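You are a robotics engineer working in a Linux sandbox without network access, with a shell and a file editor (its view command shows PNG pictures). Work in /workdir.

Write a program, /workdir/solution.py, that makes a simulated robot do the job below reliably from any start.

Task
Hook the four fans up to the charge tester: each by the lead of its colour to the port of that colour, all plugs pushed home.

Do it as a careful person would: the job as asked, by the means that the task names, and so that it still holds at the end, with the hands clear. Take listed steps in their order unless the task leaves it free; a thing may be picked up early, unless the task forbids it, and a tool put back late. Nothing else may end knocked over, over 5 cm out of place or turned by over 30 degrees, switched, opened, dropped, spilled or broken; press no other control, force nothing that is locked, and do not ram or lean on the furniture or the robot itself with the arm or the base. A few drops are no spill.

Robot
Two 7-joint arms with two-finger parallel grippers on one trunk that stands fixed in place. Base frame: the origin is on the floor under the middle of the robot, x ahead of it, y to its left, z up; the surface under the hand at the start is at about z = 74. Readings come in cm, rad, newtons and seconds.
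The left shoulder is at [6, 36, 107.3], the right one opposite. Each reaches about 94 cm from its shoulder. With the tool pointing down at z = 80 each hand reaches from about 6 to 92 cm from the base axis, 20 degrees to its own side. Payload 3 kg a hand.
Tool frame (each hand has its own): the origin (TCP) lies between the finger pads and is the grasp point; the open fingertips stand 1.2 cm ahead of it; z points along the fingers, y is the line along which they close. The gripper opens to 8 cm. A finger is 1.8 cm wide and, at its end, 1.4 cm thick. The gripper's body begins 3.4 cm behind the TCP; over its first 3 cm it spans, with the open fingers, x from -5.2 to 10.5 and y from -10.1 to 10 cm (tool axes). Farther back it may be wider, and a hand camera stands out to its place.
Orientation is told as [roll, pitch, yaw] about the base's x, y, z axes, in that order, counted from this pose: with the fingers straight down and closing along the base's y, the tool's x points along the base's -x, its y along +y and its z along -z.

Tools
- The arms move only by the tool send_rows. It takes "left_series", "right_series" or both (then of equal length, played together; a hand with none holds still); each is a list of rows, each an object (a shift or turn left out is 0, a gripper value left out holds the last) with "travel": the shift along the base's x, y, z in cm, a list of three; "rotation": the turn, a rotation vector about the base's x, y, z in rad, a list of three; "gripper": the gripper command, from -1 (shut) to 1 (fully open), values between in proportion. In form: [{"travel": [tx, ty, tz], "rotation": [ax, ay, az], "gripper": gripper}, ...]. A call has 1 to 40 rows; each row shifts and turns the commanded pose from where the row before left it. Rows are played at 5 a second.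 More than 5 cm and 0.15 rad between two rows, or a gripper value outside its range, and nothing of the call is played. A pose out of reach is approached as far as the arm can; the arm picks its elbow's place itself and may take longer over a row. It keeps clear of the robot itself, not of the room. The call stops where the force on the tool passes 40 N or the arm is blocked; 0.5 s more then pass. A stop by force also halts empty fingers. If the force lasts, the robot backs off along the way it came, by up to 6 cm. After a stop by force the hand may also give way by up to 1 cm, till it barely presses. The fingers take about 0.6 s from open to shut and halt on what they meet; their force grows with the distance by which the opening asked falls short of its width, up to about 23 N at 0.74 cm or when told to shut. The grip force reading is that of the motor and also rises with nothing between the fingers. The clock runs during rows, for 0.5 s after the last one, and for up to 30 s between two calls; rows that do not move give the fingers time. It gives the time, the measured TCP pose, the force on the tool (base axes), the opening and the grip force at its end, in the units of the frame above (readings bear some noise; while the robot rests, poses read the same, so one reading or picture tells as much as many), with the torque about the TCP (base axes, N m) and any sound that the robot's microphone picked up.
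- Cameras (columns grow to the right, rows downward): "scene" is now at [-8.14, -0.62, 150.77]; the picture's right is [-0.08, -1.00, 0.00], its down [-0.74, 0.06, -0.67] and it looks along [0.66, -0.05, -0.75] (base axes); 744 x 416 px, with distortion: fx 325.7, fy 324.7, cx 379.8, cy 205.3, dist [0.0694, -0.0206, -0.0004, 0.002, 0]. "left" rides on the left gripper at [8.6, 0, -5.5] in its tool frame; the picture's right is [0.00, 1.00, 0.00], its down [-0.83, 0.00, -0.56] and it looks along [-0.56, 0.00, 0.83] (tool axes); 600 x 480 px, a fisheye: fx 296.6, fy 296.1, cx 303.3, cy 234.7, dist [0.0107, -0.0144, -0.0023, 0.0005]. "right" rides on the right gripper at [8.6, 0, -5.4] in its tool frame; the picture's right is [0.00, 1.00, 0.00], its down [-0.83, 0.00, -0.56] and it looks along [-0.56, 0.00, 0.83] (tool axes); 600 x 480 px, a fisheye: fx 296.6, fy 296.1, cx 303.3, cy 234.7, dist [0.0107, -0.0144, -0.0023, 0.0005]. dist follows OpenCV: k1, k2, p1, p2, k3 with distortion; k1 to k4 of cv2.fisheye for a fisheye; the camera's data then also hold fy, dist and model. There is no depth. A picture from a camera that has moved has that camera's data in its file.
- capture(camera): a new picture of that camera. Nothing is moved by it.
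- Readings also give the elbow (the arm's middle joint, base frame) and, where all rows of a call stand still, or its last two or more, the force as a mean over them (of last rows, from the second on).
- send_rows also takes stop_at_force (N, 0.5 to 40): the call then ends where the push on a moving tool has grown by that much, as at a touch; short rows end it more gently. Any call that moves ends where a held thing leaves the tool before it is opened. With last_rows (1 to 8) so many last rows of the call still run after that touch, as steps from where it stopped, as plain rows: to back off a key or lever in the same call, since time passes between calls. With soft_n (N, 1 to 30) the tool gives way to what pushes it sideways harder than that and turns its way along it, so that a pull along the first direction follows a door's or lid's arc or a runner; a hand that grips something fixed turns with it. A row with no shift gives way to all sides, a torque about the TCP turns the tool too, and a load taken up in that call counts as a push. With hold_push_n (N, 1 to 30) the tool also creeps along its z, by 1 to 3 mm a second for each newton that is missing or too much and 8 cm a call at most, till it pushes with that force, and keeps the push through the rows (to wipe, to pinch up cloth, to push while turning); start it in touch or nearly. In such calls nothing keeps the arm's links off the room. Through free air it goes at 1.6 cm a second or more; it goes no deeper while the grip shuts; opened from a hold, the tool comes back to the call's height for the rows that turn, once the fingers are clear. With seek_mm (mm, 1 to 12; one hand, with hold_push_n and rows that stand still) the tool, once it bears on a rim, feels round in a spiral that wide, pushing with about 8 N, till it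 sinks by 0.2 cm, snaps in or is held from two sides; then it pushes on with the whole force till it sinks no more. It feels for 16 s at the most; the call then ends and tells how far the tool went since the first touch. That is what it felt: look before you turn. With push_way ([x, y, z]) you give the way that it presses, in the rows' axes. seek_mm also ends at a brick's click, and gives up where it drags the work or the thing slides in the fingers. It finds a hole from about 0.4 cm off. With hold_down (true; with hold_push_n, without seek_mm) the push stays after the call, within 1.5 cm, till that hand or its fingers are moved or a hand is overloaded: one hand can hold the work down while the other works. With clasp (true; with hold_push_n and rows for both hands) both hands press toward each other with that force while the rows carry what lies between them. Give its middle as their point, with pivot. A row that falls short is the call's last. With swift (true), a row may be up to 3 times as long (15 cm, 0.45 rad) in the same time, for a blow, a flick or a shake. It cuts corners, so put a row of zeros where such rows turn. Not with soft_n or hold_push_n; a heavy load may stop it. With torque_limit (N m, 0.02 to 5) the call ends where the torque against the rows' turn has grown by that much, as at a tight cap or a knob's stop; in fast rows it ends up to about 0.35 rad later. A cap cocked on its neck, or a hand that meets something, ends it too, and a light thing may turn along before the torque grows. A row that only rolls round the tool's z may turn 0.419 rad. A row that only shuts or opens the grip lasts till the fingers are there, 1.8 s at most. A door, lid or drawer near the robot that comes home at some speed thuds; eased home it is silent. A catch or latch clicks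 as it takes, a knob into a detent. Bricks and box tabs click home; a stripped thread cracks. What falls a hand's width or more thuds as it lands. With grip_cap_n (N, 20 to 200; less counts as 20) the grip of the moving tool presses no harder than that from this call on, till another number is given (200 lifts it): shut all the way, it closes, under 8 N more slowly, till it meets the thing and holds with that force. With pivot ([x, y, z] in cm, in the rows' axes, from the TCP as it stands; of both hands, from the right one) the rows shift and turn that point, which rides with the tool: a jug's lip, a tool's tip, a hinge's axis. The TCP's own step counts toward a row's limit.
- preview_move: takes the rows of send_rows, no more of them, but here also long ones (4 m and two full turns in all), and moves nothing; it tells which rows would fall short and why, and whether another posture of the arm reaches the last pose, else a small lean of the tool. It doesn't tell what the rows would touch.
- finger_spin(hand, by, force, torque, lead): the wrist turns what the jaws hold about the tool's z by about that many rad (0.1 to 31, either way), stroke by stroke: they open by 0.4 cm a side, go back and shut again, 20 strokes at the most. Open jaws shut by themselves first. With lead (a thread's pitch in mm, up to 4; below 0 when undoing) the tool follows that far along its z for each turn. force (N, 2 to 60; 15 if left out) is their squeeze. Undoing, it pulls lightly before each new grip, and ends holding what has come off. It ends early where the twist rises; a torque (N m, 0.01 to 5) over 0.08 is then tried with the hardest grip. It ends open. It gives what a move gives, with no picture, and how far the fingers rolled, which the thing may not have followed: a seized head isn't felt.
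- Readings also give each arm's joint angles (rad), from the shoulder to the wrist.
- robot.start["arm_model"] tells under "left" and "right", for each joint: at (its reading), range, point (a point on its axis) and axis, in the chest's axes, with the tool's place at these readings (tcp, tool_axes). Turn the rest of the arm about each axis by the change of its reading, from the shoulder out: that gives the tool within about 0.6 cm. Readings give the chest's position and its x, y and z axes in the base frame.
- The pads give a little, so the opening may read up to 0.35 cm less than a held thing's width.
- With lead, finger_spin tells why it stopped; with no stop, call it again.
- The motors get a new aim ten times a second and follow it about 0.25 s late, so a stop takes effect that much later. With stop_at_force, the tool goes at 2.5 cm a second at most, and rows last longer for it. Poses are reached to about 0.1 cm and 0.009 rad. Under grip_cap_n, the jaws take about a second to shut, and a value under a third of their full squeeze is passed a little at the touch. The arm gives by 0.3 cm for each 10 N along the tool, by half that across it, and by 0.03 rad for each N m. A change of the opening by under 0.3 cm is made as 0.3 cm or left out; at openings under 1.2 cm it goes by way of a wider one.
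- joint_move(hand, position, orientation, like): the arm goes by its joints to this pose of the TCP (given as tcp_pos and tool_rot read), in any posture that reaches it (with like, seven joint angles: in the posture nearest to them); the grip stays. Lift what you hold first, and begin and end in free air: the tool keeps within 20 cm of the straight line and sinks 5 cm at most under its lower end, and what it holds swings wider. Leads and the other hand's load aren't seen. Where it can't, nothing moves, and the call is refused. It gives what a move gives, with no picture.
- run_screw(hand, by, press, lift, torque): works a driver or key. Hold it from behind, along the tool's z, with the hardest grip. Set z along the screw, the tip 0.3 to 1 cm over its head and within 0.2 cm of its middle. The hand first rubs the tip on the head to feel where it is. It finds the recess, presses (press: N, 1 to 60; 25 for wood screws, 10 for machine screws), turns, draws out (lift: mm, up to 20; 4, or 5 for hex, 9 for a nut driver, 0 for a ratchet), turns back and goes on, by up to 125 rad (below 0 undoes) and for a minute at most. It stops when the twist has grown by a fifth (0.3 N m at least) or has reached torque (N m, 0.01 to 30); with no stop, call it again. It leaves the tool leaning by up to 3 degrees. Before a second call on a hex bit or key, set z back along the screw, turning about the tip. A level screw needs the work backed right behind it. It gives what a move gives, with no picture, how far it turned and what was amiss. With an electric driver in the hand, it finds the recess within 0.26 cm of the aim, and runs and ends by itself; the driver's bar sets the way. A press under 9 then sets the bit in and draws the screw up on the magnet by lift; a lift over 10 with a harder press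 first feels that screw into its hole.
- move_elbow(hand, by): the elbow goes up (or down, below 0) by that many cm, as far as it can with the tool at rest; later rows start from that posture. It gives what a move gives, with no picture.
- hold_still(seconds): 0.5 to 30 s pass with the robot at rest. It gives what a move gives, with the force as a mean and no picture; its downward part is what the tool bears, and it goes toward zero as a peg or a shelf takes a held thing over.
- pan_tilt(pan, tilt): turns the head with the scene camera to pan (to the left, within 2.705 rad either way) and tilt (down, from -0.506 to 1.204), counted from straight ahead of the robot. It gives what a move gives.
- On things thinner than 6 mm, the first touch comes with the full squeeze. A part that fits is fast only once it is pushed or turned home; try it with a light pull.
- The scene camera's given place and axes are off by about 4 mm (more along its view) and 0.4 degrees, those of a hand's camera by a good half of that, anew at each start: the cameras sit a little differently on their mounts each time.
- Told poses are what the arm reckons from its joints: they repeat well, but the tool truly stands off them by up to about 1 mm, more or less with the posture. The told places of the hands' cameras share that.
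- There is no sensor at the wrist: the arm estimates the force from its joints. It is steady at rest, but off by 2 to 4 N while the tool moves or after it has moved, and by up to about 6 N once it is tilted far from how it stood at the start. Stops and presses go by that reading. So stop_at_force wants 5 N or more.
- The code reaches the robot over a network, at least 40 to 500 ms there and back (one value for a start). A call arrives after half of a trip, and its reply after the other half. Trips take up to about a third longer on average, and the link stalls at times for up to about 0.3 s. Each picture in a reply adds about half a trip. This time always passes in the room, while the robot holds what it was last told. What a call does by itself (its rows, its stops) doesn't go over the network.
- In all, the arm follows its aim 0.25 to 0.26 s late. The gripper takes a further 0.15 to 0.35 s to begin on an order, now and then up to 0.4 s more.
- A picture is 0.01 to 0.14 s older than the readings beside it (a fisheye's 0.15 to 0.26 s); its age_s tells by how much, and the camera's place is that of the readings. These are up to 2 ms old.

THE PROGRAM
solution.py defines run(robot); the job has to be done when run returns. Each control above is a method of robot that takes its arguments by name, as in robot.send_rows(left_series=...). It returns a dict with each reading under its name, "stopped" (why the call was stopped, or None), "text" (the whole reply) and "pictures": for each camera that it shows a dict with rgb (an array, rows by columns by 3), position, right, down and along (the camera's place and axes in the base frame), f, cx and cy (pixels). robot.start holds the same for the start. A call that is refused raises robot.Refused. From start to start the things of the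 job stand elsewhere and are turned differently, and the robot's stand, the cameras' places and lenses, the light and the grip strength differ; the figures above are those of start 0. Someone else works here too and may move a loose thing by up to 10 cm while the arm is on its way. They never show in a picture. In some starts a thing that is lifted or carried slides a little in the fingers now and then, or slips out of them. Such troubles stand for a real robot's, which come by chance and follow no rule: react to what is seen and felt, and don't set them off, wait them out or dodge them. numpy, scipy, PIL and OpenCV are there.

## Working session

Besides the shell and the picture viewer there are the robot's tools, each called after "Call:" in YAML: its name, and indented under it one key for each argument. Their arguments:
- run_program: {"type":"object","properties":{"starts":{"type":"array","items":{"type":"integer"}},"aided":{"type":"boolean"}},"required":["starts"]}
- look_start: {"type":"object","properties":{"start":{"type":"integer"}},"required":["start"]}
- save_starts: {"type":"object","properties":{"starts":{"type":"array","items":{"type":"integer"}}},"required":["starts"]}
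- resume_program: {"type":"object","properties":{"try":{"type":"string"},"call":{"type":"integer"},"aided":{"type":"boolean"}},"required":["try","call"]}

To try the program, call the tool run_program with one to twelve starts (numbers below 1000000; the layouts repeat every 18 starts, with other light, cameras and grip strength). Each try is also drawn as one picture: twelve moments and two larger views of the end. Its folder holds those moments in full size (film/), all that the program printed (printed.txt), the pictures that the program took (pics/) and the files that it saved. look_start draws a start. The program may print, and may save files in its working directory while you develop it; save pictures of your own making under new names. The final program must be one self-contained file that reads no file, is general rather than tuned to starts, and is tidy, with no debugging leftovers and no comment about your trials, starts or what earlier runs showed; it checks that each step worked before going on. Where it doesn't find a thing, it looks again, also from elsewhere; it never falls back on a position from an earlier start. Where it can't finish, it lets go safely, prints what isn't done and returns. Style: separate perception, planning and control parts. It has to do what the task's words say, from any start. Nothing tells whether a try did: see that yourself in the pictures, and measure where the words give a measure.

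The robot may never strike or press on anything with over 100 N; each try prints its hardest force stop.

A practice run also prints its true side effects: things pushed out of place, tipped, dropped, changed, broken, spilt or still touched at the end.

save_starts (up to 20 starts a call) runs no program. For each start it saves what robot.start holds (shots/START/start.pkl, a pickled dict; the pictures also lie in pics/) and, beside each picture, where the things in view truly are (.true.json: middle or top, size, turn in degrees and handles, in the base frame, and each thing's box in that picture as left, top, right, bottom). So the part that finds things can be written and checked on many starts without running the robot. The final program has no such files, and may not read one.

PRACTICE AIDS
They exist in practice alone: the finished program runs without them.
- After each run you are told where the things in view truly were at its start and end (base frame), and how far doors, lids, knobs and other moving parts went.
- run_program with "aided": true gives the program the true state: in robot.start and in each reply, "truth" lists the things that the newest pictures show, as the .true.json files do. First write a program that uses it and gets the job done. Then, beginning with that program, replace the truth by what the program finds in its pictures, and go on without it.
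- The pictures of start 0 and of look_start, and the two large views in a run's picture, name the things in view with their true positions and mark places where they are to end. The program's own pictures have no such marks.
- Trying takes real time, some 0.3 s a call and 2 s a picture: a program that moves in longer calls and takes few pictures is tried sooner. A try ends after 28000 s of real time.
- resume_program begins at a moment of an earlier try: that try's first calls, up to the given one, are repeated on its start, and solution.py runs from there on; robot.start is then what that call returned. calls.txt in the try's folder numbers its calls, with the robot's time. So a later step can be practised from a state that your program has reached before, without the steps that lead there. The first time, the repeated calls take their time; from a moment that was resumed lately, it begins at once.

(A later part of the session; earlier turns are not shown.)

Call:
run_program:
  starts: [100,101,102,103,104,105,106,107,108,109,110,111]
  aided: false

```text
start 100: the program ran to its end; ended at 562 s after 198 calls; force stops 0; side effects: none; picture: runs/035_start100/film.png
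truly, at the start (base frame, cm): pink lead middle [60.6, 4.0, 74.2]; wide pink plug middle [61.5, 29.6, 74.5], turned -3.0 degrees; narrow pink plug middle [61.6, -21.4, 74.5], turned -173.0 degrees; green lead middle [48.8, -1.9, 74.2]; wide green plug middle [48.6, 23.7, 74.5], turned 0.0 degrees; narrow green plug middle [48.9, -27.3, 74.5], turned -180.0 degrees; yellow lead middle [64.5, 2.9, 74.2]; wide yellow plug middle [64.1, -22.7, 74.5], turned 180.0 degrees; narrow yellow plug middle [64.9, 28.4, 74.5], turned -1.0 degrees; blue lead middle [57.5, -2.8, 74.2]; wide blue plug middle [59.0, -28.4, 74.5], turned -177.0 degrees; narrow blue plug middle [56.3, 22.6, 74.5], turned 3.0 degrees
truly, at the end (base frame, cm): pink lead middle [65.6, 12.1, 75.7]; wide pink plug middle [75.9, -4.6, 77.6], turned -91.0 degrees; narrow pink plug middle [75.7, 29.5, 77.5], turned -90.0 degrees; green lead middle [63.1, 12.2, 75.2]; wide green plug middle [75.9, 5.8, 77.6], turned -90.0 degrees; narrow green plug middle [75.8, 17.5, 77.6], turned -90.0 degrees; yellow lead middle [63.5, -13.6, 75.2]; wide yellow plug middle [75.9, -9.8, 77.6], turned -90.0 degrees; narrow yellow plug middle [75.8, -21.5, 77.6], turned -90.0 degrees; blue lead middle [65.6, -16.3, 75.7]; wide blue plug middle [75.9, 0.6, 77.6], turned -89.0 degrees; narrow blue plug middle [75.8, -33.5, 77.6], turned -91.0 degrees
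All four fans are hooked up.

start 101: the program ran to its end; ended at 541 s after 225 calls; force stops 0; side effects: none; picture: runs/035_start101/film.png
truly, at the start (base frame, cm): pink lead middle [56.2, -2.6, 74.2]; wide pink plug middle [50.2, 22.3, 74.5], turned 14.0 degrees; narrow pink plug middle [62.1, -27.4, 74.5], turned -167.0 degrees; green lead middle [41.3, 10.2, 74.2]; wide green plug middle [38.2, 35.7, 74.5], turned 7.0 degrees; narrow green plug middle [44.4, -15.0, 74.5], turned -173.0 degrees; yellow lead middle [57.8, 10.2, 74.2]; wide yellow plug middle [62.1, -15.0, 74.5], turned -170.0 degrees; narrow yellow plug middle [53.5, 35.3, 74.5], turned 10.0 degrees; blue lead middle [49.3, 9.9, 74.2]; wide blue plug middle [49.2, -15.7, 74.5], turned 180.0 degrees; narrow blue plug middle [49.5, 35.4, 74.5], turned 0.0 degrees
truly, at the end (base frame, cm): pink lead middle [55.8, 12.2, 75.4]; wide pink plug middle [65.9, -4.6, 77.6], turned -91.0 degrees; narrow pink plug middle [65.8, 29.5, 77.6], turned -90.0 degrees; green lead middle [52.8, 11.3, 75.5]; wide green plug middle [65.9, 5.8, 77.6], turned -90.0 degrees; narrow green plug middle [65.8, 17.5, 77.6], turned -89.0 degrees; yellow lead middle [53.4, -17.3, 75.3]; wide yellow plug middle [65.9, -9.8, 77.6], turned -90.0 degrees; narrow yellow plug middle [65.8, -21.5, 77.6], turned -90.0 degrees; blue lead middle [55.6, -16.3, 75.8]; wide blue plug middle [65.9, 0.6, 77.6], turned -89.0 degrees; narrow blue plug middle [65.7, -33.5, 77.7], turned -90.0 degrees
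All four fans are hooked up.

start 102: the program ran to its end; ended at 745 s after 287 calls; force stops 0; side effects: none; picture: runs/035_start102/film.png
truly, at the start (base frame, cm): pink lead middle [63.4, -19.7, 74.4]; wide pink plug middle [63.7, 5.5, 74.5], turned 4.0 degrees; narrow pink plug middle [63.2, -44.7, 74.5], turned -166.0 degrees; green lead middle [40.2, 1.1, 74.2]; wide green plug middle [38.3, 26.7, 74.5], turned 4.0 degrees; narrow green plug middle [42.1, -24.3, 74.5], turned -176.0 degrees; yellow lead middle [63.9, -13.0, 74.3]; wide yellow plug middle [60.4, -38.2, 74.6], turned 170.0 degrees; narrow yellow plug middle [68.1, 12.1, 74.5], turned -10.0 degrees; blue lead middle [52.0, -12.9, 74.2]; wide blue plug middle [48.3, -38.2, 74.5], turned 172.0 degrees; narrow blue plug middle [55.8, 12.3, 74.5], turned -8.0 degrees
truly, at the end (base frame, cm): pink lead middle [55.7, 2.1, 75.8]; wide pink plug middle [65.9, -14.6, 77.6], turned -90.0 degrees; narrow pink plug middle [65.8, 19.5, 77.6], turned -90.0 degrees; green lead middle [53.0, 2.9, 75.3]; wide green plug middle [65.9, -4.2, 77.6], turned -90.0 degrees; narrow green plug middle [65.8, 7.5, 77.6], turned -91.0 degrees; yellow lead middle [53.1, -25.8, 75.4]; wide yellow plug middle [65.9, -19.8, 77.6], turned -91.0 degrees; narrow yellow plug middle [65.7, -31.6, 77.6], turned -88.0 degrees; blue lead middle [55.7, -26.5, 75.4]; wide blue plug middle [65.9, -9.4, 77.6], turned -89.0 degrees; narrow blue plug middle [65.8, -43.5, 77.6], turned -90.0 degrees
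The wide yellow plug needs another go: it slipped out of the fingers.
All four fans are hooked up.

start 103: the program ran to its end; ended at 448 s after 184 calls; force stops 0; side effects: none; picture: runs/035_start103/film.png
truly, at the start (base frame, cm): pink lead middle [45.8, -1.2, 74.2]; wide pink plug middle [44.9, 24.4, 74.5], turned 1.0 degrees; narrow pink plug middle [46.5, -26.6, 74.5], turned 179.0 degrees; green lead middle [37.3, -4.6, 74.2]; wide green plug middle [36.6, 21.0, 74.5], turned 2.0 degrees; narrow green plug middle [38.0, -30.1, 74.5], turned -178.0 degrees; yellow lead middle [60.4, -14.7, 74.2]; wide yellow plug middle [59.6, -40.3, 74.5], turned 178.0 degrees; narrow yellow plug middle [61.1, 10.8, 74.5], turned -2.0 degrees; blue lead middle [42.4, -9.7, 74.3]; wide blue plug middle [42.8, -35.2, 74.5], turned 180.0 degrees; narrow blue plug middle [46.7, 14.9, 74.7], turned -22.0 degrees
truly, at the end (base frame, cm): pink lead middle [50.9, 2.3, 75.4]; wide pink plug middle [60.9, -14.6, 77.6], turned -90.0 degrees; narrow pink plug middle [60.8, 19.5, 77.6], turned -89.0 degrees; green lead middle [47.9, 2.0, 75.4]; wide green plug middle [60.9, -4.2, 77.6], turned -89.0 degrees; narrow green plug middle [60.8, 7.5, 77.6], turned -91.0 degrees; yellow lead middle [48.5, -27.4, 75.3]; wide yellow plug middle [60.9, -19.8, 77.6], turned -90.0 degrees; narrow yellow plug middle [60.8, -31.5, 77.6], turned -90.0 degrees; blue lead middle [50.6, -26.3, 75.7]; wide blue plug middle [60.9, -9.4, 77.6], turned -90.0 degrees; narrow blue plug middle [60.8, -43.5, 77.6], turned -90.0 degrees
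All four fans are hooked up.

start 104: the program ran to its end; ended at 503 s after 186 calls; force stops 0; side effects: none; picture: runs/035_start104/film.png
truly, at the start (base frame, cm): pink lead middle [54.0, -3.7, 74.2]; wide pink plug middle [59.6, 21.3, 74.5], turned -13.0 degrees; narrow pink plug middle [48.1, -28.5, 74.5], turned 170.0 degrees; green lead middle [42.6, -17.7, 74.2]; wide green plug middle [42.9, 7.9, 74.5], turned -1.0 degrees; narrow green plug middle [42.2, -43.2, 74.5], turned 179.0 degrees; yellow lead middle [63.8, -12.5, 74.2]; wide yellow plug middle [65.1, -38.0, 74.5], turned -177.0 degrees; narrow yellow plug middle [62.5, 13.0, 74.5], turned 3.0 degrees; blue lead middle [52.3, -23.2, 74.3]; wide blue plug middle [56.1, -48.4, 74.5], turned -173.0 degrees; narrow blue plug middle [48.2, 1.7, 74.5], turned 5.0 degrees
truly, at the end (base frame, cm): pink lead middle [60.8, 2.2, 75.4]; wide pink plug middle [70.9, -14.6, 77.6], turned -91.0 degrees; narrow pink plug middle [70.8, 19.4, 77.6], turned -89.0 degrees; green lead middle [57.8, 1.4, 75.5]; wide green plug middle [70.9, -4.2, 77.6], turned -90.0 degrees; narrow green plug middle [70.8, 7.5, 77.6], turned -90.0 degrees; yellow lead middle [58.3, -26.9, 75.3]; wide yellow plug middle [70.9, -19.8, 77.6], turned -91.0 degrees; narrow yellow plug middle [70.8, -31.5, 77.6], turned -90.0 degrees; blue lead middle [60.5, -26.2, 75.7]; wide blue plug middle [70.9, -9.4, 77.6], turned -90.0 degrees; narrow blue plug middle [70.7, -43.5, 77.6], turned -92.0 degrees
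All four fans are hooked up.

start 105: the program ran to its end; ended at 557 s after 195 calls; force stops 0; side effects: none; picture: runs/035_start105/film.png
truly, at the start (base frame, cm): pink lead middle [52.9, 7.4, 74.2]; wide pink plug middle [50.9, 32.9, 74.5], turned 5.0 degrees; narrow pink plug middle [54.9, -18.0, 74.5], turned -175.0 degrees; green lead middle [45.1, 15.9, 74.2]; wide green plug middle [40.2, 41.0, 74.5], turned 11.0 degrees; narrow green plug middle [49.9, -9.1, 74.5], turned -169.0 degrees; yellow lead middle [62.6, 14.7, 74.2]; wide yellow plug middle [60.0, -10.8, 74.5], turned 174.0 degrees; narrow yellow plug middle [65.1, 40.0, 74.5], turned -6.0 degrees; blue lead middle [59.6, -0.2, 74.2]; wide blue plug middle [57.5, -25.7, 74.5], turned 175.0 degrees; narrow blue plug middle [61.7, 25.2, 74.5], turned -5.0 degrees
truly, at the end (base frame, cm): pink lead middle [55.8, 22.3, 75.4]; wide pink plug middle [65.9, 5.4, 77.6], turned -92.0 degrees; narrow pink plug middle [65.8, 39.5, 77.6], turned -90.0 degrees; green lead middle [52.9, 21.5, 75.5]; wide green plug middle [65.9, 15.8, 77.6], turned -90.0 degrees; narrow green plug middle [65.8, 27.5, 77.6], turned -91.0 degrees; yellow lead middle [53.2, -5.5, 75.2]; wide yellow plug middle [65.9, 0.2, 77.6], turned -90.0 degrees; narrow yellow plug middle [65.8, -11.5, 77.6], turned -90.0 degrees; blue lead middle [55.6, -6.3, 75.7]; wide blue plug middle [65.9, 10.6, 77.6], turned -90.0 degrees; narrow blue plug middle [65.8, -23.5, 77.6], turned -91.0 degrees; scrap tray middle [62.3, -89.0, 75.5], turned -90.0 degrees
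All four fans are hooked up.

start 106: the program ran to its end; ended at 533 s after 212 calls; force stops 0; side effects: none; picture: runs/035_start106/film.png
truly, at the start (base frame, cm): pink lead middle [60.1, -4.1, 74.2]; wide pink plug middle [60.8, 21.5, 74.5], turned -2.0 degrees; narrow pink plug middle [59.3, -29.6, 74.5], turned 178.0 degrees; green lead middle [39.0, -24.3, 74.2]; wide green plug middle [36.6, 1.2, 74.5], turned 5.0 degrees; narrow green plug middle [41.3, -49.7, 74.5], turned -175.0 degrees; yellow lead middle [53.9, -13.0, 74.2]; wide yellow plug middle [54.8, -38.6, 74.5], turned -178.0 degrees; narrow yellow plug middle [52.9, 12.5, 74.5], turned 2.0 degrees; blue lead middle [50.1, -19.4, 74.2]; wide blue plug middle [51.3, -45.0, 74.5], turned -177.0 degrees; narrow blue plug middle [49.0, 6.1, 74.5], turned 3.0 degrees
truly, at the end (base frame, cm): pink lead middle [50.8, 2.2, 75.5]; wide pink plug middle [60.9, -14.6, 77.6], turned -91.0 degrees; narrow pink plug middle [60.8, 19.5, 77.6], turned -90.0 degrees; green lead middle [47.8, 1.2, 75.5]; wide green plug middle [60.9, -4.2, 77.6], turned -89.0 degrees; narrow green plug middle [60.7, 7.4, 77.7], turned -88.0 degrees; yellow lead middle [49.3, -28.6, 75.3]; wide yellow plug middle [60.9, -19.8, 77.6], turned -90.0 degrees; narrow yellow plug middle [60.8, -31.5, 77.6], turned -88.0 degrees; blue lead middle [50.6, -26.3, 75.6]; wide blue plug middle [60.9, -9.4, 77.6], turned -90.0 degrees; narrow blue plug middle [60.8, -43.5, 77.6], turned -90.0 degrees
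All four fans are hooked up.

start 107: the program ran to its end; ended at 560 s after 209 calls; force stops 0; side effects: none; picture: runs/035_start107/film.png
truly, at the start (base frame, cm): pink lead middle [59.1, -7.7, 74.2]; wide pink plug middle [54.7, 17.5, 74.5], turned 10.0 degrees; narrow pink plug middle [63.5, -32.8, 74.5], turned -170.0 degrees; green lead middle [45.9, 6.4, 74.2]; wide green plug middle [46.4, 32.0, 74.5], turned -1.0 degrees; narrow green plug middle [45.4, -19.1, 74.5], turned 179.0 degrees; yellow lead middle [65.7, -4.6, 74.2]; wide yellow plug middle [68.1, -30.1, 74.5], turned -175.0 degrees; narrow yellow plug middle [63.4, 20.8, 74.5], turned 5.0 degrees; blue lead middle [52.1, 10.1, 74.2]; wide blue plug middle [54.4, -15.4, 74.5], turned -175.0 degrees; narrow blue plug middle [49.9, 35.5, 74.5], turned 5.0 degrees
truly, at the end (base frame, cm): pink lead middle [61.0, 17.1, 75.3]; wide pink plug middle [70.9, 0.4, 77.6], turned -90.0 degrees; narrow pink plug middle [70.8, 34.5, 77.6], turned -90.0 degrees; green lead middle [57.9, 17.2, 75.4]; wide green plug middle [70.9, 10.8, 77.6], turned -89.0 degrees; narrow green plug middle [70.7, 22.6, 77.6], turned -92.0 degrees; yellow lead middle [58.0, -9.9, 75.4]; wide yellow plug middle [70.9, -4.8, 77.6], turned -90.0 degrees; narrow yellow plug middle [70.8, -16.5, 77.6], turned -90.0 degrees; blue lead middle [60.6, -11.4, 75.5]; wide blue plug middle [70.9, 5.6, 77.6], turned -90.0 degrees; narrow blue plug middle [70.8, -28.5, 77.6], turned -90.0 degrees
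All four fans are hooked up.

start 108: the program ran to its end; ended at 511 s after 211 calls; force stops 0; side effects: none; picture: runs/035_start108/film.png
truly, at the start (base frame, cm): pink lead middle [57.4, -20.5, 74.3]; wide pink plug middle [63.2, 4.4, 74.6], turned -14.0 degrees; narrow pink plug middle [51.6, -45.3, 74.5], turned 164.0 degrees; green lead middle [42.8, -19.5, 74.2]; wide green plug middle [39.7, 5.9, 74.5], turned 7.0 degrees; narrow green plug middle [45.8, -44.8, 74.5], turned -173.0 degrees; yellow lead middle [61.2, 3.4, 74.2]; wide yellow plug middle [66.9, -21.5, 74.5], turned -167.0 degrees; narrow yellow plug middle [55.5, 28.3, 74.5], turned 13.0 degrees; blue lead middle [47.8, -13.0, 74.2]; wide blue plug middle [51.2, -38.4, 74.5], turned -175.0 degrees; narrow blue plug middle [44.1, 12.2, 74.5], turned 8.0 degrees
truly, at the end (base frame, cm): pink lead middle [55.7, 7.1, 75.5]; wide pink plug middle [65.9, -9.6, 77.6], turned -91.0 degrees; narrow pink plug middle [65.8, 24.4, 77.6], turned -88.0 degrees; green lead middle [52.8, 6.4, 75.5]; wide green plug middle [65.9, 0.8, 77.6], turned -90.0 degrees; narrow green plug middle [65.8, 12.5, 77.6], turned -90.0 degrees; yellow lead middle [53.6, -20.0, 75.2]; wide yellow plug middle [65.9, -14.8, 77.6], turned -90.0 degrees; narrow yellow plug middle [65.8, -26.5, 77.6], turned -90.0 degrees; blue lead middle [55.5, -21.3, 75.6]; wide blue plug middle [65.9, -4.4, 77.6], turned -90.0 degrees; narrow blue plug middle [65.8, -38.4, 77.6], turned -92.0 degrees
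All four fans are hooked up.

start 109: the program ran to its end; ended at 786 s after 287 calls; force stops 0; side effects: none; picture: runs/035_start109/film.png
truly, at the start (base frame, cm): pink lead middle [46.4, -10.6, 74.2]; wide pink plug middle [47.2, 15.0, 74.5], turned -2.0 degrees; narrow pink plug middle [45.5, -36.0, 74.5], turned 178.0 degrees; green lead middle [33.9, 5.9, 74.2]; wide green plug middle [32.8, 31.5, 74.5], turned 3.0 degrees; narrow green plug middle [35.1, -19.5, 74.5], turned -177.0 degrees; yellow lead middle [56.0, -3.0, 74.2]; wide yellow plug middle [49.5, -27.8, 74.5], turned 166.0 degrees; narrow yellow plug middle [62.3, 21.7, 74.5], turned -15.0 degrees; blue lead middle [40.0, -4.0, 74.2]; wide blue plug middle [42.6, -29.5, 74.5], turned -174.0 degrees; narrow blue plug middle [37.5, 21.4, 74.5], turned 6.0 degrees
truly, at the end (base frame, cm): pink lead middle [50.8, 12.2, 75.4]; wide pink plug middle [60.9, -4.6, 77.6], turned -91.0 degrees; narrow pink plug middle [60.8, 29.5, 77.6], turned -90.0 degrees; green lead middle [47.8, 11.3, 75.4]; wide green plug middle [60.9, 5.8, 77.6], turned -89.0 degrees; narrow green plug middle [60.8, 17.5, 77.6], turned -90.0 degrees; yellow lead middle [48.2, -16.7, 75.2]; wide yellow plug middle [60.9, -9.8, 77.6], turned -91.0 degrees; narrow yellow plug middle [60.8, -21.5, 77.6], turned -90.0 degrees; blue lead middle [50.6, -16.5, 75.7]; wide blue plug middle [60.9, 0.6, 77.6], turned -90.0 degrees; narrow blue plug middle [60.8, -33.5, 77.6], turned -90.0 degrees
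All four fans are hooked up.

start 110: the program ran to its end; ended at 513 s after 214 calls; force stops 0; side effects: none; picture: runs/035_start110/film.png
truly, at the start (base frame, cm): pink lead middle [56.6, -6.4, 74.3]; wide pink plug middle [59.1, 18.6, 74.5], turned 3.0 degrees; narrow pink plug middle [57.4, -30.8, 74.5], turned -157.0 degrees; green lead middle [44.7, -6.4, 74.2]; wide green plug middle [46.2, 19.1, 74.5], turned -4.0 degrees; narrow green plug middle [43.0, -31.9, 74.5], turned 176.0 degrees; yellow lead middle [67.2, -3.7, 74.2]; wide yellow plug middle [66.4, -29.3, 74.5], turned 178.0 degrees; narrow yellow plug middle [68.1, 21.8, 74.5], turned -2.0 degrees; blue lead middle [58.2, -18.2, 74.2]; wide blue plug middle [63.3, -43.1, 74.5], turned -170.0 degrees; narrow blue plug middle [53.7, 6.7, 74.5], turned 5.0 degrees
truly, at the end (base frame, cm): pink lead middle [60.7, 2.2, 75.7]; wide pink plug middle [70.9, -14.6, 77.6], turned -90.0 degrees; narrow pink plug middle [70.8, 19.5, 77.5], turned -90.0 degrees; green lead middle [58.0, 2.9, 75.2]; wide green plug middle [70.9, -4.2, 77.6], turned -90.0 degrees; narrow green plug middle [70.8, 7.5, 77.6], turned -92.0 degrees; yellow lead middle [58.1, -24.8, 75.4]; wide yellow plug middle [70.9, -19.8, 77.6], turned -90.0 degrees; narrow yellow plug middle [70.8, -31.5, 77.6], turned -90.0 degrees; blue lead middle [60.7, -26.5, 75.5]; wide blue plug middle [70.9, -9.4, 77.6], turned -90.0 degrees; narrow blue plug middle [70.8, -43.5, 77.6], turned -90.0 degrees
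The wide pink plug needs another go: the hand was held up on its way.
All four fans are hooked up.

start 111: the program ran to its end; ended at 519 s after 200 calls; force stops 0; side effects: none; picture: runs/035_start111/film.png
truly, at the start (base frame, cm): pink lead middle [46.8, -0.9, 74.2]; wide pink plug middle [41.9, 24.2, 74.5], turned 11.0 degrees; narrow pink plug middle [52.2, -25.6, 74.5], turned -169.0 degrees; green lead middle [33.4, -4.7, 74.2]; wide green plug middle [27.8, 20.2, 74.5], turned 14.0 degrees; narrow green plug middle [35.3, -29.7, 74.5], turned 173.0 degrees; yellow lead middle [50.9, -10.3, 74.3]; wide yellow plug middle [48.3, -35.7, 74.5], turned -176.0 degrees; narrow yellow plug middle [53.2, 14.8, 74.5], turned 0.0 degrees; blue lead middle [42.1, -11.9, 74.2]; wide blue plug middle [40.1, -37.4, 74.5], turned 175.0 degrees; narrow blue plug middle [42.5, 13.5, 74.5], turned 3.0 degrees
truly, at the end (base frame, cm): pink lead middle [45.7, 7.2, 75.5]; wide pink plug middle [55.9, -9.6, 77.6], turned -91.0 degrees; narrow pink plug middle [55.7, 24.4, 77.7], turned -88.0 degrees; green lead middle [42.8, 6.3, 75.4]; wide green plug middle [55.9, 0.8, 77.6], turned -90.0 degrees; narrow green plug middle [55.7, 12.5, 77.6], turned -90.0 degrees; yellow lead middle [44.3, -23.7, 75.3]; wide yellow plug middle [55.9, -14.8, 77.6], turned -90.0 degrees; narrow yellow plug middle [55.8, -26.6, 77.6], turned -89.0 degrees; blue lead middle [45.6, -21.4, 75.6]; wide blue plug middle [55.9, -4.4, 77.6], turned -90.0 degrees; narrow blue plug middle [55.8, -38.5, 77.6], turned -90.0 degrees
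All four fans are hooked up.
```

View /workdir/runs/035_start110/film.png

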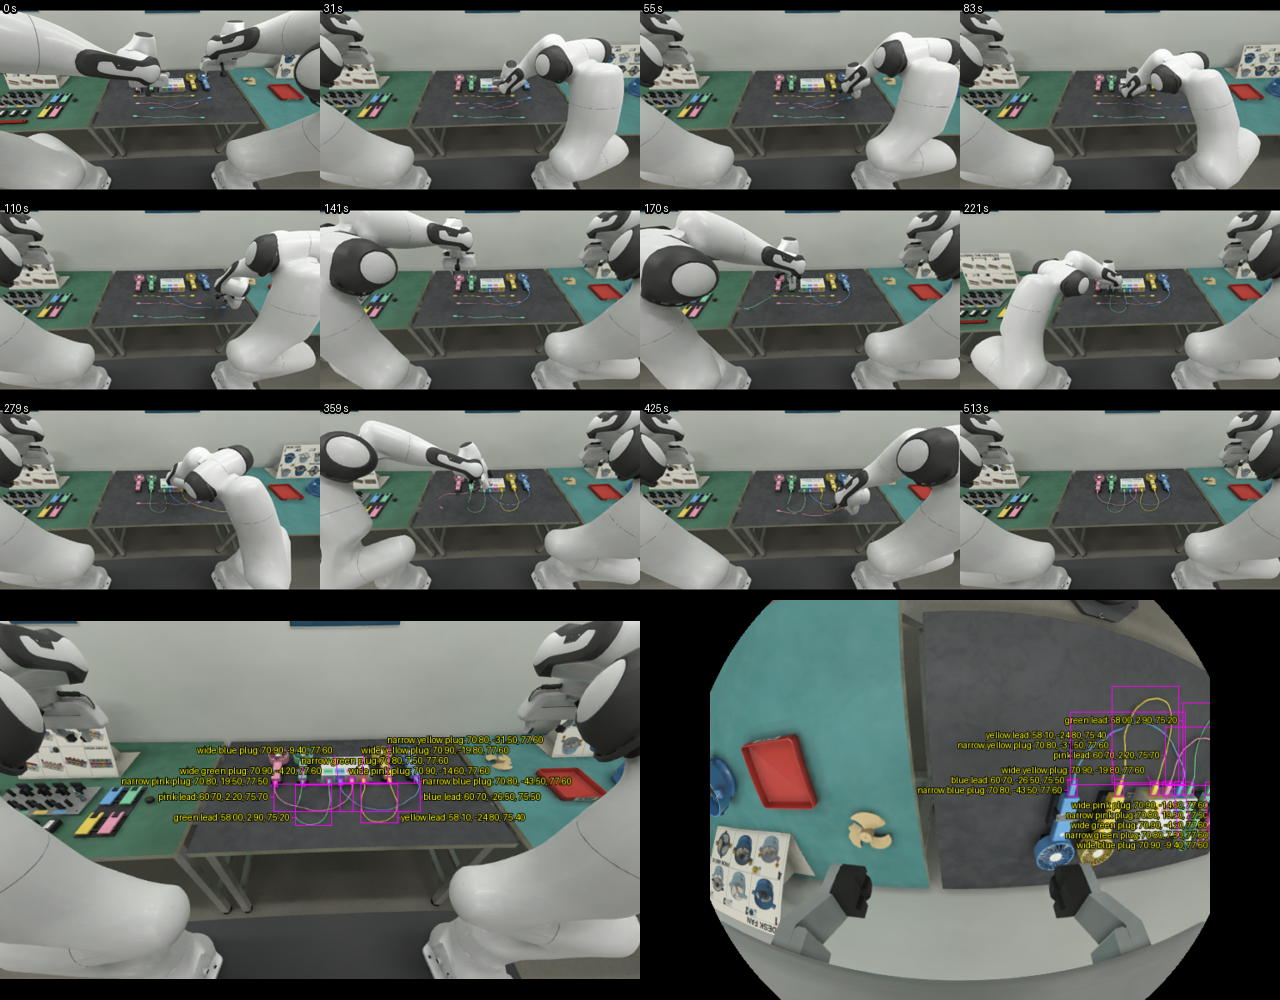

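Call:
run_program:
  starts: [112,113,114,115,116,117,118,119,120,121,122,130]
  aided: false

```text
start 112: the program ran to its end; ended at 604 s after 243 calls; force stops 0; side effects: none; picture: runs/036_start112/film.png
truly, at the start (base frame, cm): pink lead middle [57.8, -14.4, 74.3]; wide pink plug middle [60.9, 11.0, 74.5], turned -7.0 degrees; narrow pink plug middle [54.7, -39.7, 74.5], turned 174.0 degrees; green lead middle [42.8, 7.4, 74.2]; wide green plug middle [40.1, 32.8, 74.5], turned 6.0 degrees; narrow green plug middle [45.6, -18.0, 74.5], turned -174.0 degrees; yellow lead middle [60.4, -0.5, 74.2]; wide yellow plug middle [62.6, -25.9, 74.5], turned -176.0 degrees; narrow yellow plug middle [59.1, 24.9, 74.5], turned 0.0 degrees; blue lead middle [52.6, -7.8, 74.3]; wide blue plug middle [58.4, -32.5, 74.6], turned -162.0 degrees; narrow blue plug middle [49.6, 17.5, 74.5], turned 13.0 degrees
truly, at the end (base frame, cm): pink lead middle [50.7, 12.2, 75.7]; wide pink plug middle [60.9, -4.6, 77.6], turned -92.0 degrees; narrow pink plug middle [60.8, 29.5, 77.6], turned -89.0 degrees; green lead middle [48.0, 12.7, 75.3]; wide green plug middle [60.9, 5.8, 77.6], turned -89.0 degrees; narrow green plug middle [60.8, 17.5, 77.6], turned -90.0 degrees; yellow lead middle [48.1, -16.1, 75.4]; wide yellow plug middle [60.9, -9.8, 77.6], turned -90.0 degrees; narrow yellow plug middle [60.8, -21.5, 77.6], turned -90.0 degrees; blue lead middle [50.5, -16.3, 75.9]; wide blue plug middle [60.9, 0.6, 77.5], turned -89.0 degrees; narrow blue plug middle [60.7, -33.5, 77.7], turned -91.0 degrees
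All four fans are hooked up.

start 113: the program ran to its end; ended at 535 s after 199 calls; force stops 0; side effects: none; picture: runs/036_start113/film.png
truly, at the start (base frame, cm): pink lead middle [66.1, -9.1, 74.3]; wide pink plug middle [68.7, 16.2, 74.5], turned -1.0 degrees; narrow pink plug middle [62.7, -34.2, 74.5], turned 173.0 degrees; green lead middle [44.1, -7.7, 74.2]; wide green plug middle [46.3, 17.8, 74.5], turned -5.0 degrees; narrow green plug middle [41.8, -33.0, 74.5], turned 175.0 degrees; yellow lead middle [64.6, 0.8, 74.2]; wide yellow plug middle [69.0, -23.8, 74.5], turned 177.0 degrees; narrow yellow plug middle [61.5, 25.7, 74.5], turned -1.0 degrees; blue lead middle [51.0, 1.0, 74.2]; wide blue plug middle [51.1, -24.6, 74.5], turned -180.0 degrees; narrow blue plug middle [50.9, 26.5, 74.5], turned 0.0 degrees
truly, at the end (base frame, cm): pink lead middle [60.8, 17.3, 75.4]; wide pink plug middle [70.9, 0.4, 77.6], turned -92.0 degrees; narrow pink plug middle [70.8, 34.5, 77.6], turned -90.0 degrees; green lead middle [58.8, 19.8, 75.6]; wide green plug middle [70.9, 10.8, 77.6], turned -90.0 degrees; narrow green plug middle [70.8, 22.5, 77.6], turned -91.0 degrees; yellow lead middle [58.2, -11.4, 75.3]; wide yellow plug middle [70.9, -4.8, 77.6], turned -90.0 degrees; narrow yellow plug middle [70.8, -16.5, 77.6], turned -90.0 degrees; blue lead middle [60.6, -11.3, 75.8]; wide blue plug middle [70.9, 5.6, 77.6], turned -90.0 degrees; narrow blue plug middle [70.7, -28.5, 77.7], turned -90.0 degrees
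All four fans are hooked up.

start 114: the program ran to its end; ended at 588 s after 227 calls; force stops 0; side effects: none; picture: runs/036_start114/film.png
truly, at the start (base frame, cm): pink lead middle [61.9, 0.0, 74.4]; wide pink plug middle [63.5, 25.3, 74.5], turned 2.0 degrees; narrow pink plug middle [57.4, -25.0, 74.5], turned 167.0 degrees; green lead middle [60.9, -18.6, 74.3]; wide green plug middle [59.8, 6.8, 74.5], turned 0.0 degrees; narrow green plug middle [62.4, -43.9, 74.5], turned 179.0 degrees; yellow lead middle [66.4, -6.3, 74.3]; wide yellow plug middle [64.0, -31.8, 74.5], turned 176.0 degrees; narrow yellow plug middle [68.9, 19.0, 74.5], turned -5.0 degrees; blue lead middle [62.6, -9.7, 74.2]; wide blue plug middle [69.1, -34.4, 74.5], turned -169.0 degrees; narrow blue plug middle [56.4, 14.9, 74.5], turned 11.0 degrees
truly, at the end (base frame, cm): pink lead middle [65.6, 7.3, 75.8]; wide pink plug middle [75.9, -9.6, 77.6], turned -90.0 degrees; narrow pink plug middle [75.8, 24.5, 77.6], turned -90.0 degrees; green lead middle [63.0, 8.0, 75.3]; wide green plug middle [75.9, 0.8, 77.6], turned -90.0 degrees; narrow green plug middle [75.8, 12.5, 77.6], turned -90.0 degrees; yellow lead middle [63.6, -18.8, 75.2]; wide yellow plug middle [75.9, -14.8, 77.6], turned -90.0 degrees; narrow yellow plug middle [75.8, -26.5, 77.6], turned -90.0 degrees; blue lead middle [65.6, -21.3, 75.7]; wide blue plug middle [75.9, -4.4, 77.6], turned -89.0 degrees; narrow blue plug middle [75.8, -38.5, 77.6], turned -90.0 degrees
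All four fans are hooked up.

start 115: the program ran to its end; ended at 689 s after 240 calls; force stops 0; side effects: none; picture: runs/036_start115/film.png
truly, at the start (base frame, cm): pink lead middle [66.5, -8.2, 74.3]; wide pink plug middle [64.4, 17.0, 74.5], turned -3.0 degrees; narrow pink plug middle [75.5, -31.2, 74.5], turned -148.0 degrees; green lead middle [62.3, -17.2, 74.2]; wide green plug middle [60.3, 8.2, 74.5], turned 3.0 degrees; narrow green plug middle [60.6, -42.2, 74.5], turned 163.0 degrees; yellow lead middle [73.8, -11.0, 74.2]; wide yellow plug middle [68.3, -36.0, 74.5], turned 168.0 degrees; narrow yellow plug middle [79.6, 13.9, 74.5], turned -18.0 degrees; blue lead middle [61.0, -25.3, 74.3]; wide blue plug middle [66.5, -50.3, 74.5], turned -172.0 degrees; narrow blue plug middle [57.2, -0.2, 74.5], turned 6.0 degrees
truly, at the end (base frame, cm): pink lead middle [65.6, 2.2, 75.8]; wide pink plug middle [75.9, -14.6, 77.6], turned -91.0 degrees; narrow pink plug middle [75.8, 19.5, 77.6], turned -90.0 degrees; green lead middle [63.0, 2.4, 75.3]; wide green plug middle [75.9, -4.3, 77.6], turned -88.0 degrees; narrow green plug middle [75.8, 7.5, 77.6], turned -90.0 degrees; yellow lead middle [63.1, -26.1, 75.5]; wide yellow plug middle [75.9, -19.8, 77.6], turned -91.0 degrees; narrow yellow plug middle [75.8, -31.5, 77.6], turned -90.0 degrees; blue lead middle [65.7, -26.1, 75.4]; wide blue plug middle [75.9, -9.4, 77.6], turned -90.0 degrees; narrow blue plug middle [75.8, -43.5, 77.6], turned -91.0 degrees
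The wide yellow plug needs another go: it slipped out of the fingers.
All four fans are hooked up.

start 116: the program ran to its end; ended at 502 s after 184 calls; force stops 0; side effects: none; picture: runs/036_start116/film.png
truly, at the start (base frame, cm): pink lead middle [58.4, 12.1, 74.2]; wide pink plug middle [56.4, 37.6, 74.5], turned 5.0 degrees; narrow pink plug middle [60.4, -13.3, 74.5], turned -176.0 degrees; green lead middle [46.4, -4.7, 74.3]; wide green plug middle [40.5, 19.6, 74.5], turned 30.0 degrees; narrow green plug middle [45.0, -29.7, 74.5], turned 175.0 degrees; yellow lead middle [54.7, -3.5, 74.2]; wide yellow plug middle [53.3, -29.0, 74.5], turned 177.0 degrees; narrow yellow plug middle [55.9, 22.0, 74.5], turned -3.0 degrees; blue lead middle [43.0, 5.0, 74.2]; wide blue plug middle [38.6, -20.2, 74.5], turned 170.0 degrees; narrow blue plug middle [47.7, 30.1, 74.5], turned -9.0 degrees
truly, at the end (base frame, cm): pink lead middle [50.8, 17.4, 75.3]; wide pink plug middle [60.9, 0.4, 77.5], turned -91.0 degrees; narrow pink plug middle [60.8, 34.5, 77.6], turned -90.0 degrees; green lead middle [47.9, 16.3, 75.5]; wide green plug middle [60.9, 10.8, 77.6], turned -90.0 degrees; narrow green plug middle [60.8, 22.5, 77.6], turned -90.0 degrees; yellow lead middle [48.6, -7.8, 75.3]; wide yellow plug middle [60.9, -4.8, 77.6], turned -91.0 degrees; narrow yellow plug middle [60.8, -16.5, 77.6], turned -90.0 degrees; blue lead middle [50.5, -11.6, 75.8]; wide blue plug middle [60.9, 5.6, 77.6], turned -89.0 degrees; narrow blue plug middle [60.8, -28.5, 77.6], turned -91.0 degrees
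All four fans are hooked up.

start 117: the program ran to its end; ended at 575 s after 226 calls; force stops 0; side effects: none; picture: runs/036_start117/film.png
truly, at the start (base frame, cm): pink lead middle [54.1, -14.6, 74.2]; wide pink plug middle [56.8, 10.2, 74.5], turned 5.0 degrees; narrow pink plug middle [47.5, -39.0, 74.5], turned 170.0 degrees; green lead middle [40.6, -21.3, 74.2]; wide green plug middle [39.0, 4.3, 74.5], turned 3.0 degrees; narrow green plug middle [42.1, -46.7, 74.5], turned -177.0 degrees; yellow lead middle [54.5, -12.8, 74.3]; wide yellow plug middle [55.6, -38.4, 74.5], turned -178.0 degrees; narrow yellow plug middle [51.7, 12.5, 74.5], turned 5.0 degrees; blue lead middle [47.1, -13.4, 74.3]; wide blue plug middle [52.4, -38.1, 74.5], turned -157.0 degrees; narrow blue plug middle [44.1, 11.9, 74.5], turned 9.0 degrees
truly, at the end (base frame, cm): pink lead middle [50.8, 2.2, 75.5]; wide pink plug middle [60.9, -14.6, 77.6], turned -91.0 degrees; narrow pink plug middle [60.8, 19.4, 77.6], turned -89.0 degrees; green lead middle [47.8, 1.4, 75.5]; wide green plug middle [60.9, -4.2, 77.6], turned -90.0 degrees; narrow green plug middle [60.8, 7.5, 77.6], turned -90.0 degrees; yellow lead middle [48.3, -24.9, 75.2]; wide yellow plug middle [60.9, -19.8, 77.6], turned -90.0 degrees; narrow yellow plug middle [60.8, -31.5, 77.6], turned -90.0 degrees; blue lead middle [50.6, -26.3, 75.7]; wide blue plug middle [60.9, -9.4, 77.6], turned -90.0 degrees; narrow blue plug middle [60.8, -43.5, 77.6], turned -90.0 degrees
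The wide pink plug needs another go: it slipped out of the fingers.
All four fans are hooked up.

start 118: the program ran to its end; ended at 501 s after 198 calls; force stops 0; side effects: none; picture: runs/036_start118/film.png
truly, at the start (base frame, cm): pink lead middle [60.6, 4.0, 74.2]; wide pink plug middle [61.5, 29.6, 74.5], turned -3.0 degrees; narrow pink plug middle [61.6, -21.4, 74.5], turned -173.0 degrees; green lead middle [48.8, -1.9, 74.2]; wide green plug middle [48.6, 23.7, 74.5], turned 0.0 degrees; narrow green plug middle [48.9, -27.3, 74.5], turned -180.0 degrees; yellow lead middle [64.5, 2.9, 74.2]; wide yellow plug middle [64.1, -22.7, 74.5], turned 180.0 degrees; narrow yellow plug middle [64.9, 28.4, 74.5], turned -1.0 degrees; blue lead middle [57.5, -2.8, 74.2]; wide blue plug middle [59.0, -28.4, 74.5], turned -177.0 degrees; narrow blue plug middle [56.3, 22.6, 74.5], turned 3.0 degrees
truly, at the end (base frame, cm): pink lead middle [65.6, 12.1, 75.8]; wide pink plug middle [75.9, -4.6, 77.6], turned -91.0 degrees; narrow pink plug middle [75.8, 29.5, 77.6], turned -90.0 degrees; green lead middle [63.0, 12.9, 75.3]; wide green plug middle [75.9, 5.8, 77.6], turned -90.0 degrees; narrow green plug middle [75.8, 17.5, 77.6], turned -91.0 degrees; yellow lead middle [63.6, -13.3, 75.2]; wide yellow plug middle [75.9, -9.8, 77.6], turned -91.0 degrees; narrow yellow plug middle [75.8, -21.5, 77.6], turned -90.0 degrees; blue lead middle [65.5, -16.3, 75.7]; wide blue plug middle [75.9, 0.6, 77.6], turned -89.0 degrees; narrow blue plug middle [75.7, -33.4, 77.6], turned -92.0 degrees
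All four fans are hooked up.

start 119: the program ran to its end; ended at 641 s after 226 calls; force stops 0; side effects: none; picture: runs/036_start119/film.png
truly, at the start (base frame, cm): pink lead middle [56.2, -2.6, 74.2]; wide pink plug middle [50.2, 22.3, 74.5], turned 14.0 degrees; narrow pink plug middle [62.1, -27.4, 74.5], turned -167.0 degrees; green lead middle [41.3, 10.2, 74.2]; wide green plug middle [38.2, 35.7, 74.5], turned 7.0 degrees; narrow green plug middle [44.4, -15.0, 74.5], turned -173.0 degrees; yellow lead middle [57.8, 10.2, 74.2]; wide yellow plug middle [62.1, -15.0, 74.5], turned -170.0 degrees; narrow yellow plug middle [53.5, 35.3, 74.5], turned 10.0 degrees; blue lead middle [49.3, 9.9, 74.2]; wide blue plug middle [49.2, -15.7, 74.5], turned 180.0 degrees; narrow blue plug middle [49.5, 35.4, 74.5], turned 0.0 degrees
truly, at the end (base frame, cm): pink lead middle [55.9, 12.2, 75.3]; wide pink plug middle [65.9, -4.6, 77.6], turned -90.0 degrees; narrow pink plug middle [65.8, 29.5, 77.6], turned -89.0 degrees; green lead middle [52.9, 11.4, 75.5]; wide green plug middle [65.9, 5.8, 77.6], turned -90.0 degrees; narrow green plug middle [65.8, 17.5, 77.6], turned -91.0 degrees; yellow lead middle [53.4, -17.3, 75.3]; wide yellow plug middle [65.9, -9.8, 77.6], turned -90.0 degrees; narrow yellow plug middle [65.8, -21.5, 77.6], turned -90.0 degrees; blue lead middle [55.6, -16.3, 75.7]; wide blue plug middle [65.9, 0.6, 77.6], turned -90.0 degrees; narrow blue plug middle [65.8, -33.5, 77.6], turned -90.0 degrees
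All four fans are hooked up.

start 120: the program ran to its end; ended at 741 s after 289 calls; force stops 0; side effects: none; picture: runs/036_start120/film.png
truly, at the start (base frame, cm): pink lead middle [63.4, -19.7, 74.4]; wide pink plug middle [63.7, 5.5, 74.5], turned 4.0 degrees; narrow pink plug middle [63.2, -44.7, 74.5], turned -166.0 degrees; green lead middle [40.2, 1.1, 74.2]; wide green plug middle [38.3, 26.7, 74.5], turned 4.0 degrees; narrow green plug middle [42.1, -24.3, 74.5], turned -176.0 degrees; yellow lead middle [63.9, -13.0, 74.3]; wide yellow plug middle [60.4, -38.2, 74.6], turned 170.0 degrees; narrow yellow plug middle [68.1, 12.1, 74.5], turned -10.0 degrees; blue lead middle [52.0, -12.9, 74.2]; wide blue plug middle [48.3, -38.2, 74.5], turned 172.0 degrees; narrow blue plug middle [55.8, 12.3, 74.5], turned -8.0 degrees
truly, at the end (base frame, cm): pink lead middle [55.8, 2.2, 75.4]; wide pink plug middle [65.9, -14.6, 77.6], turned -91.0 degrees; narrow pink plug middle [65.8, 19.5, 77.6], turned -90.0 degrees; green lead middle [52.8, 1.5, 75.4]; wide green plug middle [65.9, -4.2, 77.6], turned -90.0 degrees; narrow green plug middle [65.8, 7.5, 77.6], turned -90.0 degrees; yellow lead middle [53.6, -23.5, 75.2]; wide yellow plug middle [65.9, -19.8, 77.6], turned -90.0 degrees; narrow yellow plug middle [65.8, -31.5, 77.6], turned -90.0 degrees; blue lead middle [55.5, -26.4, 75.6]; wide blue plug middle [65.9, -9.4, 77.5], turned -89.0 degrees; narrow blue plug middle [65.8, -43.5, 77.6], turned -90.0 degrees
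All four fans are hooked up.

start 121: the program ran to its end; ended at 506 s after 185 calls; force stops 0; side effects: none; picture: runs/036_start121/film.png
truly, at the start (base frame, cm): pink lead middle [45.8, -1.2, 74.2]; wide pink plug middle [44.9, 24.3, 74.5], turned 1.0 degrees; narrow pink plug middle [46.5, -26.6, 74.5], turned 179.0 degrees; green lead middle [37.3, -4.6, 74.2]; wide green plug middle [36.6, 21.0, 74.5], turned 2.0 degrees; narrow green plug middle [38.0, -30.1, 74.5], turned -178.0 degrees; yellow lead middle [60.4, -14.7, 74.2]; wide yellow plug middle [59.6, -40.3, 74.5], turned 178.0 degrees; narrow yellow plug middle [61.1, 10.7, 74.5], turned -2.0 degrees; blue lead middle [42.4, -9.7, 74.3]; wide blue plug middle [42.8, -35.2, 74.5], turned 180.0 degrees; narrow blue plug middle [46.7, 14.9, 74.7], turned -22.0 degrees
truly, at the end (base frame, cm): pink lead middle [50.9, 2.2, 75.4]; wide pink plug middle [60.9, -14.6, 77.6], turned -90.0 degrees; narrow pink plug middle [60.8, 19.4, 77.6], turned -89.0 degrees; green lead middle [47.9, 1.9, 75.4]; wide green plug middle [60.9, -4.2, 77.6], turned -90.0 degrees; narrow green plug middle [60.8, 7.5, 77.6], turned -90.0 degrees; yellow lead middle [48.1, -26.1, 75.3]; wide yellow plug middle [60.9, -19.8, 77.6], turned -90.0 degrees; narrow yellow plug middle [60.8, -31.5, 77.6], turned -90.0 degrees; blue lead middle [50.6, -26.3, 75.8]; wide blue plug middle [60.9, -9.4, 77.6], turned -90.0 degrees; narrow blue plug middle [60.8, -43.5, 77.6], turned -90.0 degrees
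All four fans are hooked up.

start 122: the program ran to its end; ended at 604 s after 245 calls; force stops 0; side effects: none; picture: runs/036_start122/film.png
truly, at the start (base frame, cm): pink lead middle [54.0, -3.7, 74.2]; wide pink plug middle [59.6, 21.3, 74.5], turned -13.0 degrees; narrow pink plug middle [48.1, -28.5, 74.5], turned 170.0 degrees; green lead middle [42.6, -17.7, 74.2]; wide green plug middle [42.9, 7.9, 74.5], turned -1.0 degrees; narrow green plug middle [42.2, -43.2, 74.5], turned 179.0 degrees; yellow lead middle [63.8, -12.5, 74.2]; wide yellow plug middle [65.1, -38.0, 74.5], turned -177.0 degrees; narrow yellow plug middle [62.5, 13.0, 74.5], turned 3.0 degrees; blue lead middle [52.3, -23.2, 74.3]; wide blue plug middle [56.1, -48.4, 74.5], turned -173.0 degrees; narrow blue plug middle [48.2, 1.7, 74.5], turned 5.0 degrees
truly, at the end (base frame, cm): pink lead middle [60.6, 2.4, 75.4]; wide pink plug middle [70.9, -14.5, 77.6], turned -91.0 degrees; narrow pink plug middle [70.8, 19.4, 77.6], turned -89.0 degrees; green lead middle [57.8, 1.4, 75.5]; wide green plug middle [70.9, -4.2, 77.6], turned -90.0 degrees; narrow green plug middle [70.8, 7.5, 77.6], turned -90.0 degrees; yellow lead middle [58.6, -27.8, 75.3]; wide yellow plug middle [70.9, -19.8, 77.6], turned -90.0 degrees; narrow yellow plug middle [70.8, -31.6, 77.6], turned -88.0 degrees; blue lead middle [60.6, -26.3, 75.7]; wide blue plug middle [70.9, -9.4, 77.6], turned -89.0 degrees; narrow blue plug middle [70.7, -43.5, 77.6], turned -91.0 degrees
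The wide pink plug needs another go: the hand was held up on its way.
All four fans are hooked up.

start 130: the program ran to its end; ended at 591 s after 239 calls; force stops 0; side effects: none; picture: runs/036_start130/film.png
truly, at the start (base frame, cm): pink lead middle [57.8, -14.4, 74.3]; wide pink plug middle [60.9, 11.0, 74.5], turned -7.0 degrees; narrow pink plug middle [54.7, -39.7, 74.5], turned 174.0 degrees; green lead middle [42.8, 7.4, 74.2]; wide green plug middle [40.1, 32.8, 74.5], turned 6.0 degrees; narrow green plug middle [45.6, -18.0, 74.5], turned -174.0 degrees; yellow lead middle [60.4, -0.5, 74.2]; wide yellow plug middle [62.6, -25.9, 74.5], turned -176.0 degrees; narrow yellow plug middle [59.1, 24.9, 74.5], turned 0.0 degrees; blue lead middle [52.6, -7.8, 74.3]; wide blue plug middle [58.4, -32.5, 74.6], turned -162.0 degrees; narrow blue plug middle [49.6, 17.5, 74.5], turned 13.0 degrees
truly, at the end (base frame, cm): pink lead middle [50.8, 12.4, 75.4]; wide pink plug middle [60.9, -4.6, 77.6], turned -91.0 degrees; narrow pink plug middle [60.8, 29.5, 77.6], turned -90.0 degrees; green lead middle [47.9, 11.3, 75.5]; wide green plug middle [60.9, 5.8, 77.6], turned -90.0 degrees; narrow green plug middle [60.8, 17.5, 77.6], turned -90.0 degrees; yellow lead middle [48.2, -16.5, 75.3]; wide yellow plug middle [60.9, -9.8, 77.6], turned -90.0 degrees; narrow yellow plug middle [60.8, -21.5, 77.6], turned -90.0 degrees; blue lead middle [50.7, -16.3, 75.4]; wide blue plug middle [60.9, 0.6, 77.6], turned -90.0 degrees; narrow blue plug middle [60.8, -33.5, 77.6], turned -91.0 degrees
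The wide yellow plug needs another go: it slipped out of the fingers.
All four fans are hooked up.
```

```bash
cd /workdir/runs; ls 035_start110 | head; head -c 1500 035_start110/calls.txt; echo; for r in 035_start110 036_start122; do echo == $r; cat $r/printed.txt; grep -n -i "stop\|short\|block\|refus\|joint_move" $r/calls.txt | cut -c1-260 | head -40; done
```

```text
calls.txt
film
film.png
pics
printed.txt
solution.py
1 2.7 s send_rows
2 3.0 s capture
3 3.1 s capture
4 9.6 s send_rows
5 12.4 s send_rows
6 12.5 s capture
7 14.5 s send_rows
8 14.6 s capture
9 16.7 s send_rows
10 16.9 s capture
11 18.8 s send_rows
12 18.9 s capture
13 24.4 s send_rows
14 29.1 s send_rows
15 29.2 s capture
16 31.0 s send_rows
17 31.1 s capture
18 33.2 s send_rows
19 33.3 s capture
20 35.3 s send_rows
21 35.4 s capture
22 40.0 s send_rows
23 40.1 s capture
24 40.2 s capture
25 48.1 s send_rows
26 52.3 s send_rows
27 52.4 s capture
28 55.3 s send_rows
29 58.7 s send_rows
30 59.9 s send_rows
31 61.7 s send_rows
32 64.1 s send_rows
33 68.1 s send_rows
34 75.9 s send_rows
35 80.1 s send_rows
36 80.2 s capture
37 82.5 s send_rows
38 88.5 s send_rows
39 89.6 s send_rows
40 91.4 s send_rows
41 95.7 s send_rows
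42 95.7 s capture
43 95.9 s capture
44 103.9 s send_rows
45 108.3 s send_rows
46 108.4 s capture
47 110.5 s send_rows
48 113.8 s send_rows
49 115.0 s send_rows
50 116.8 s send_rows
51 120.8 s send_rows
52 120.9 s capture
53 123.3 s send_rows
54 127.6 s send_rows
55 128.8 s send_rows
56 130.6 s send_rows
57 134.8 s send_rows
58 135.1 s capture
59 135.2 s capture
60 141.3 s send_rows
61 145.5 s send_rows
62 145.6 s capture
63 148.9 s send_rows
64 152.2 s send_rows
65 153.4 s send_rows
66 155.2 s send_rows
67 158.2 s send_rows
68 162.2 s send_rows
69 170.0 s send_rows
70 174.2 s send_rows
71 174.4 s capture
72 176.8 s send_rows
73 180.8 s send_rows
74 182.1 s send_rows
75 183.9 s send_rows
76 186.9 s send_rows
77 1
== 035_start110
The wide pink plug needs another go: the hand was held up on its way.
All four fans are hooked up.
103:103 252.7 s joint_move
113:113 286.2 s joint_move
140:140 347.4 s joint_move
148:148 375.7 s joint_move
== 036_start122
The wide pink plug needs another go: the hand was held up on its way.
All four fans are hooked up.
35:35 83.4 s joint_move
105:105 277.7 s joint_move
113:113 305.6 s joint_move
```

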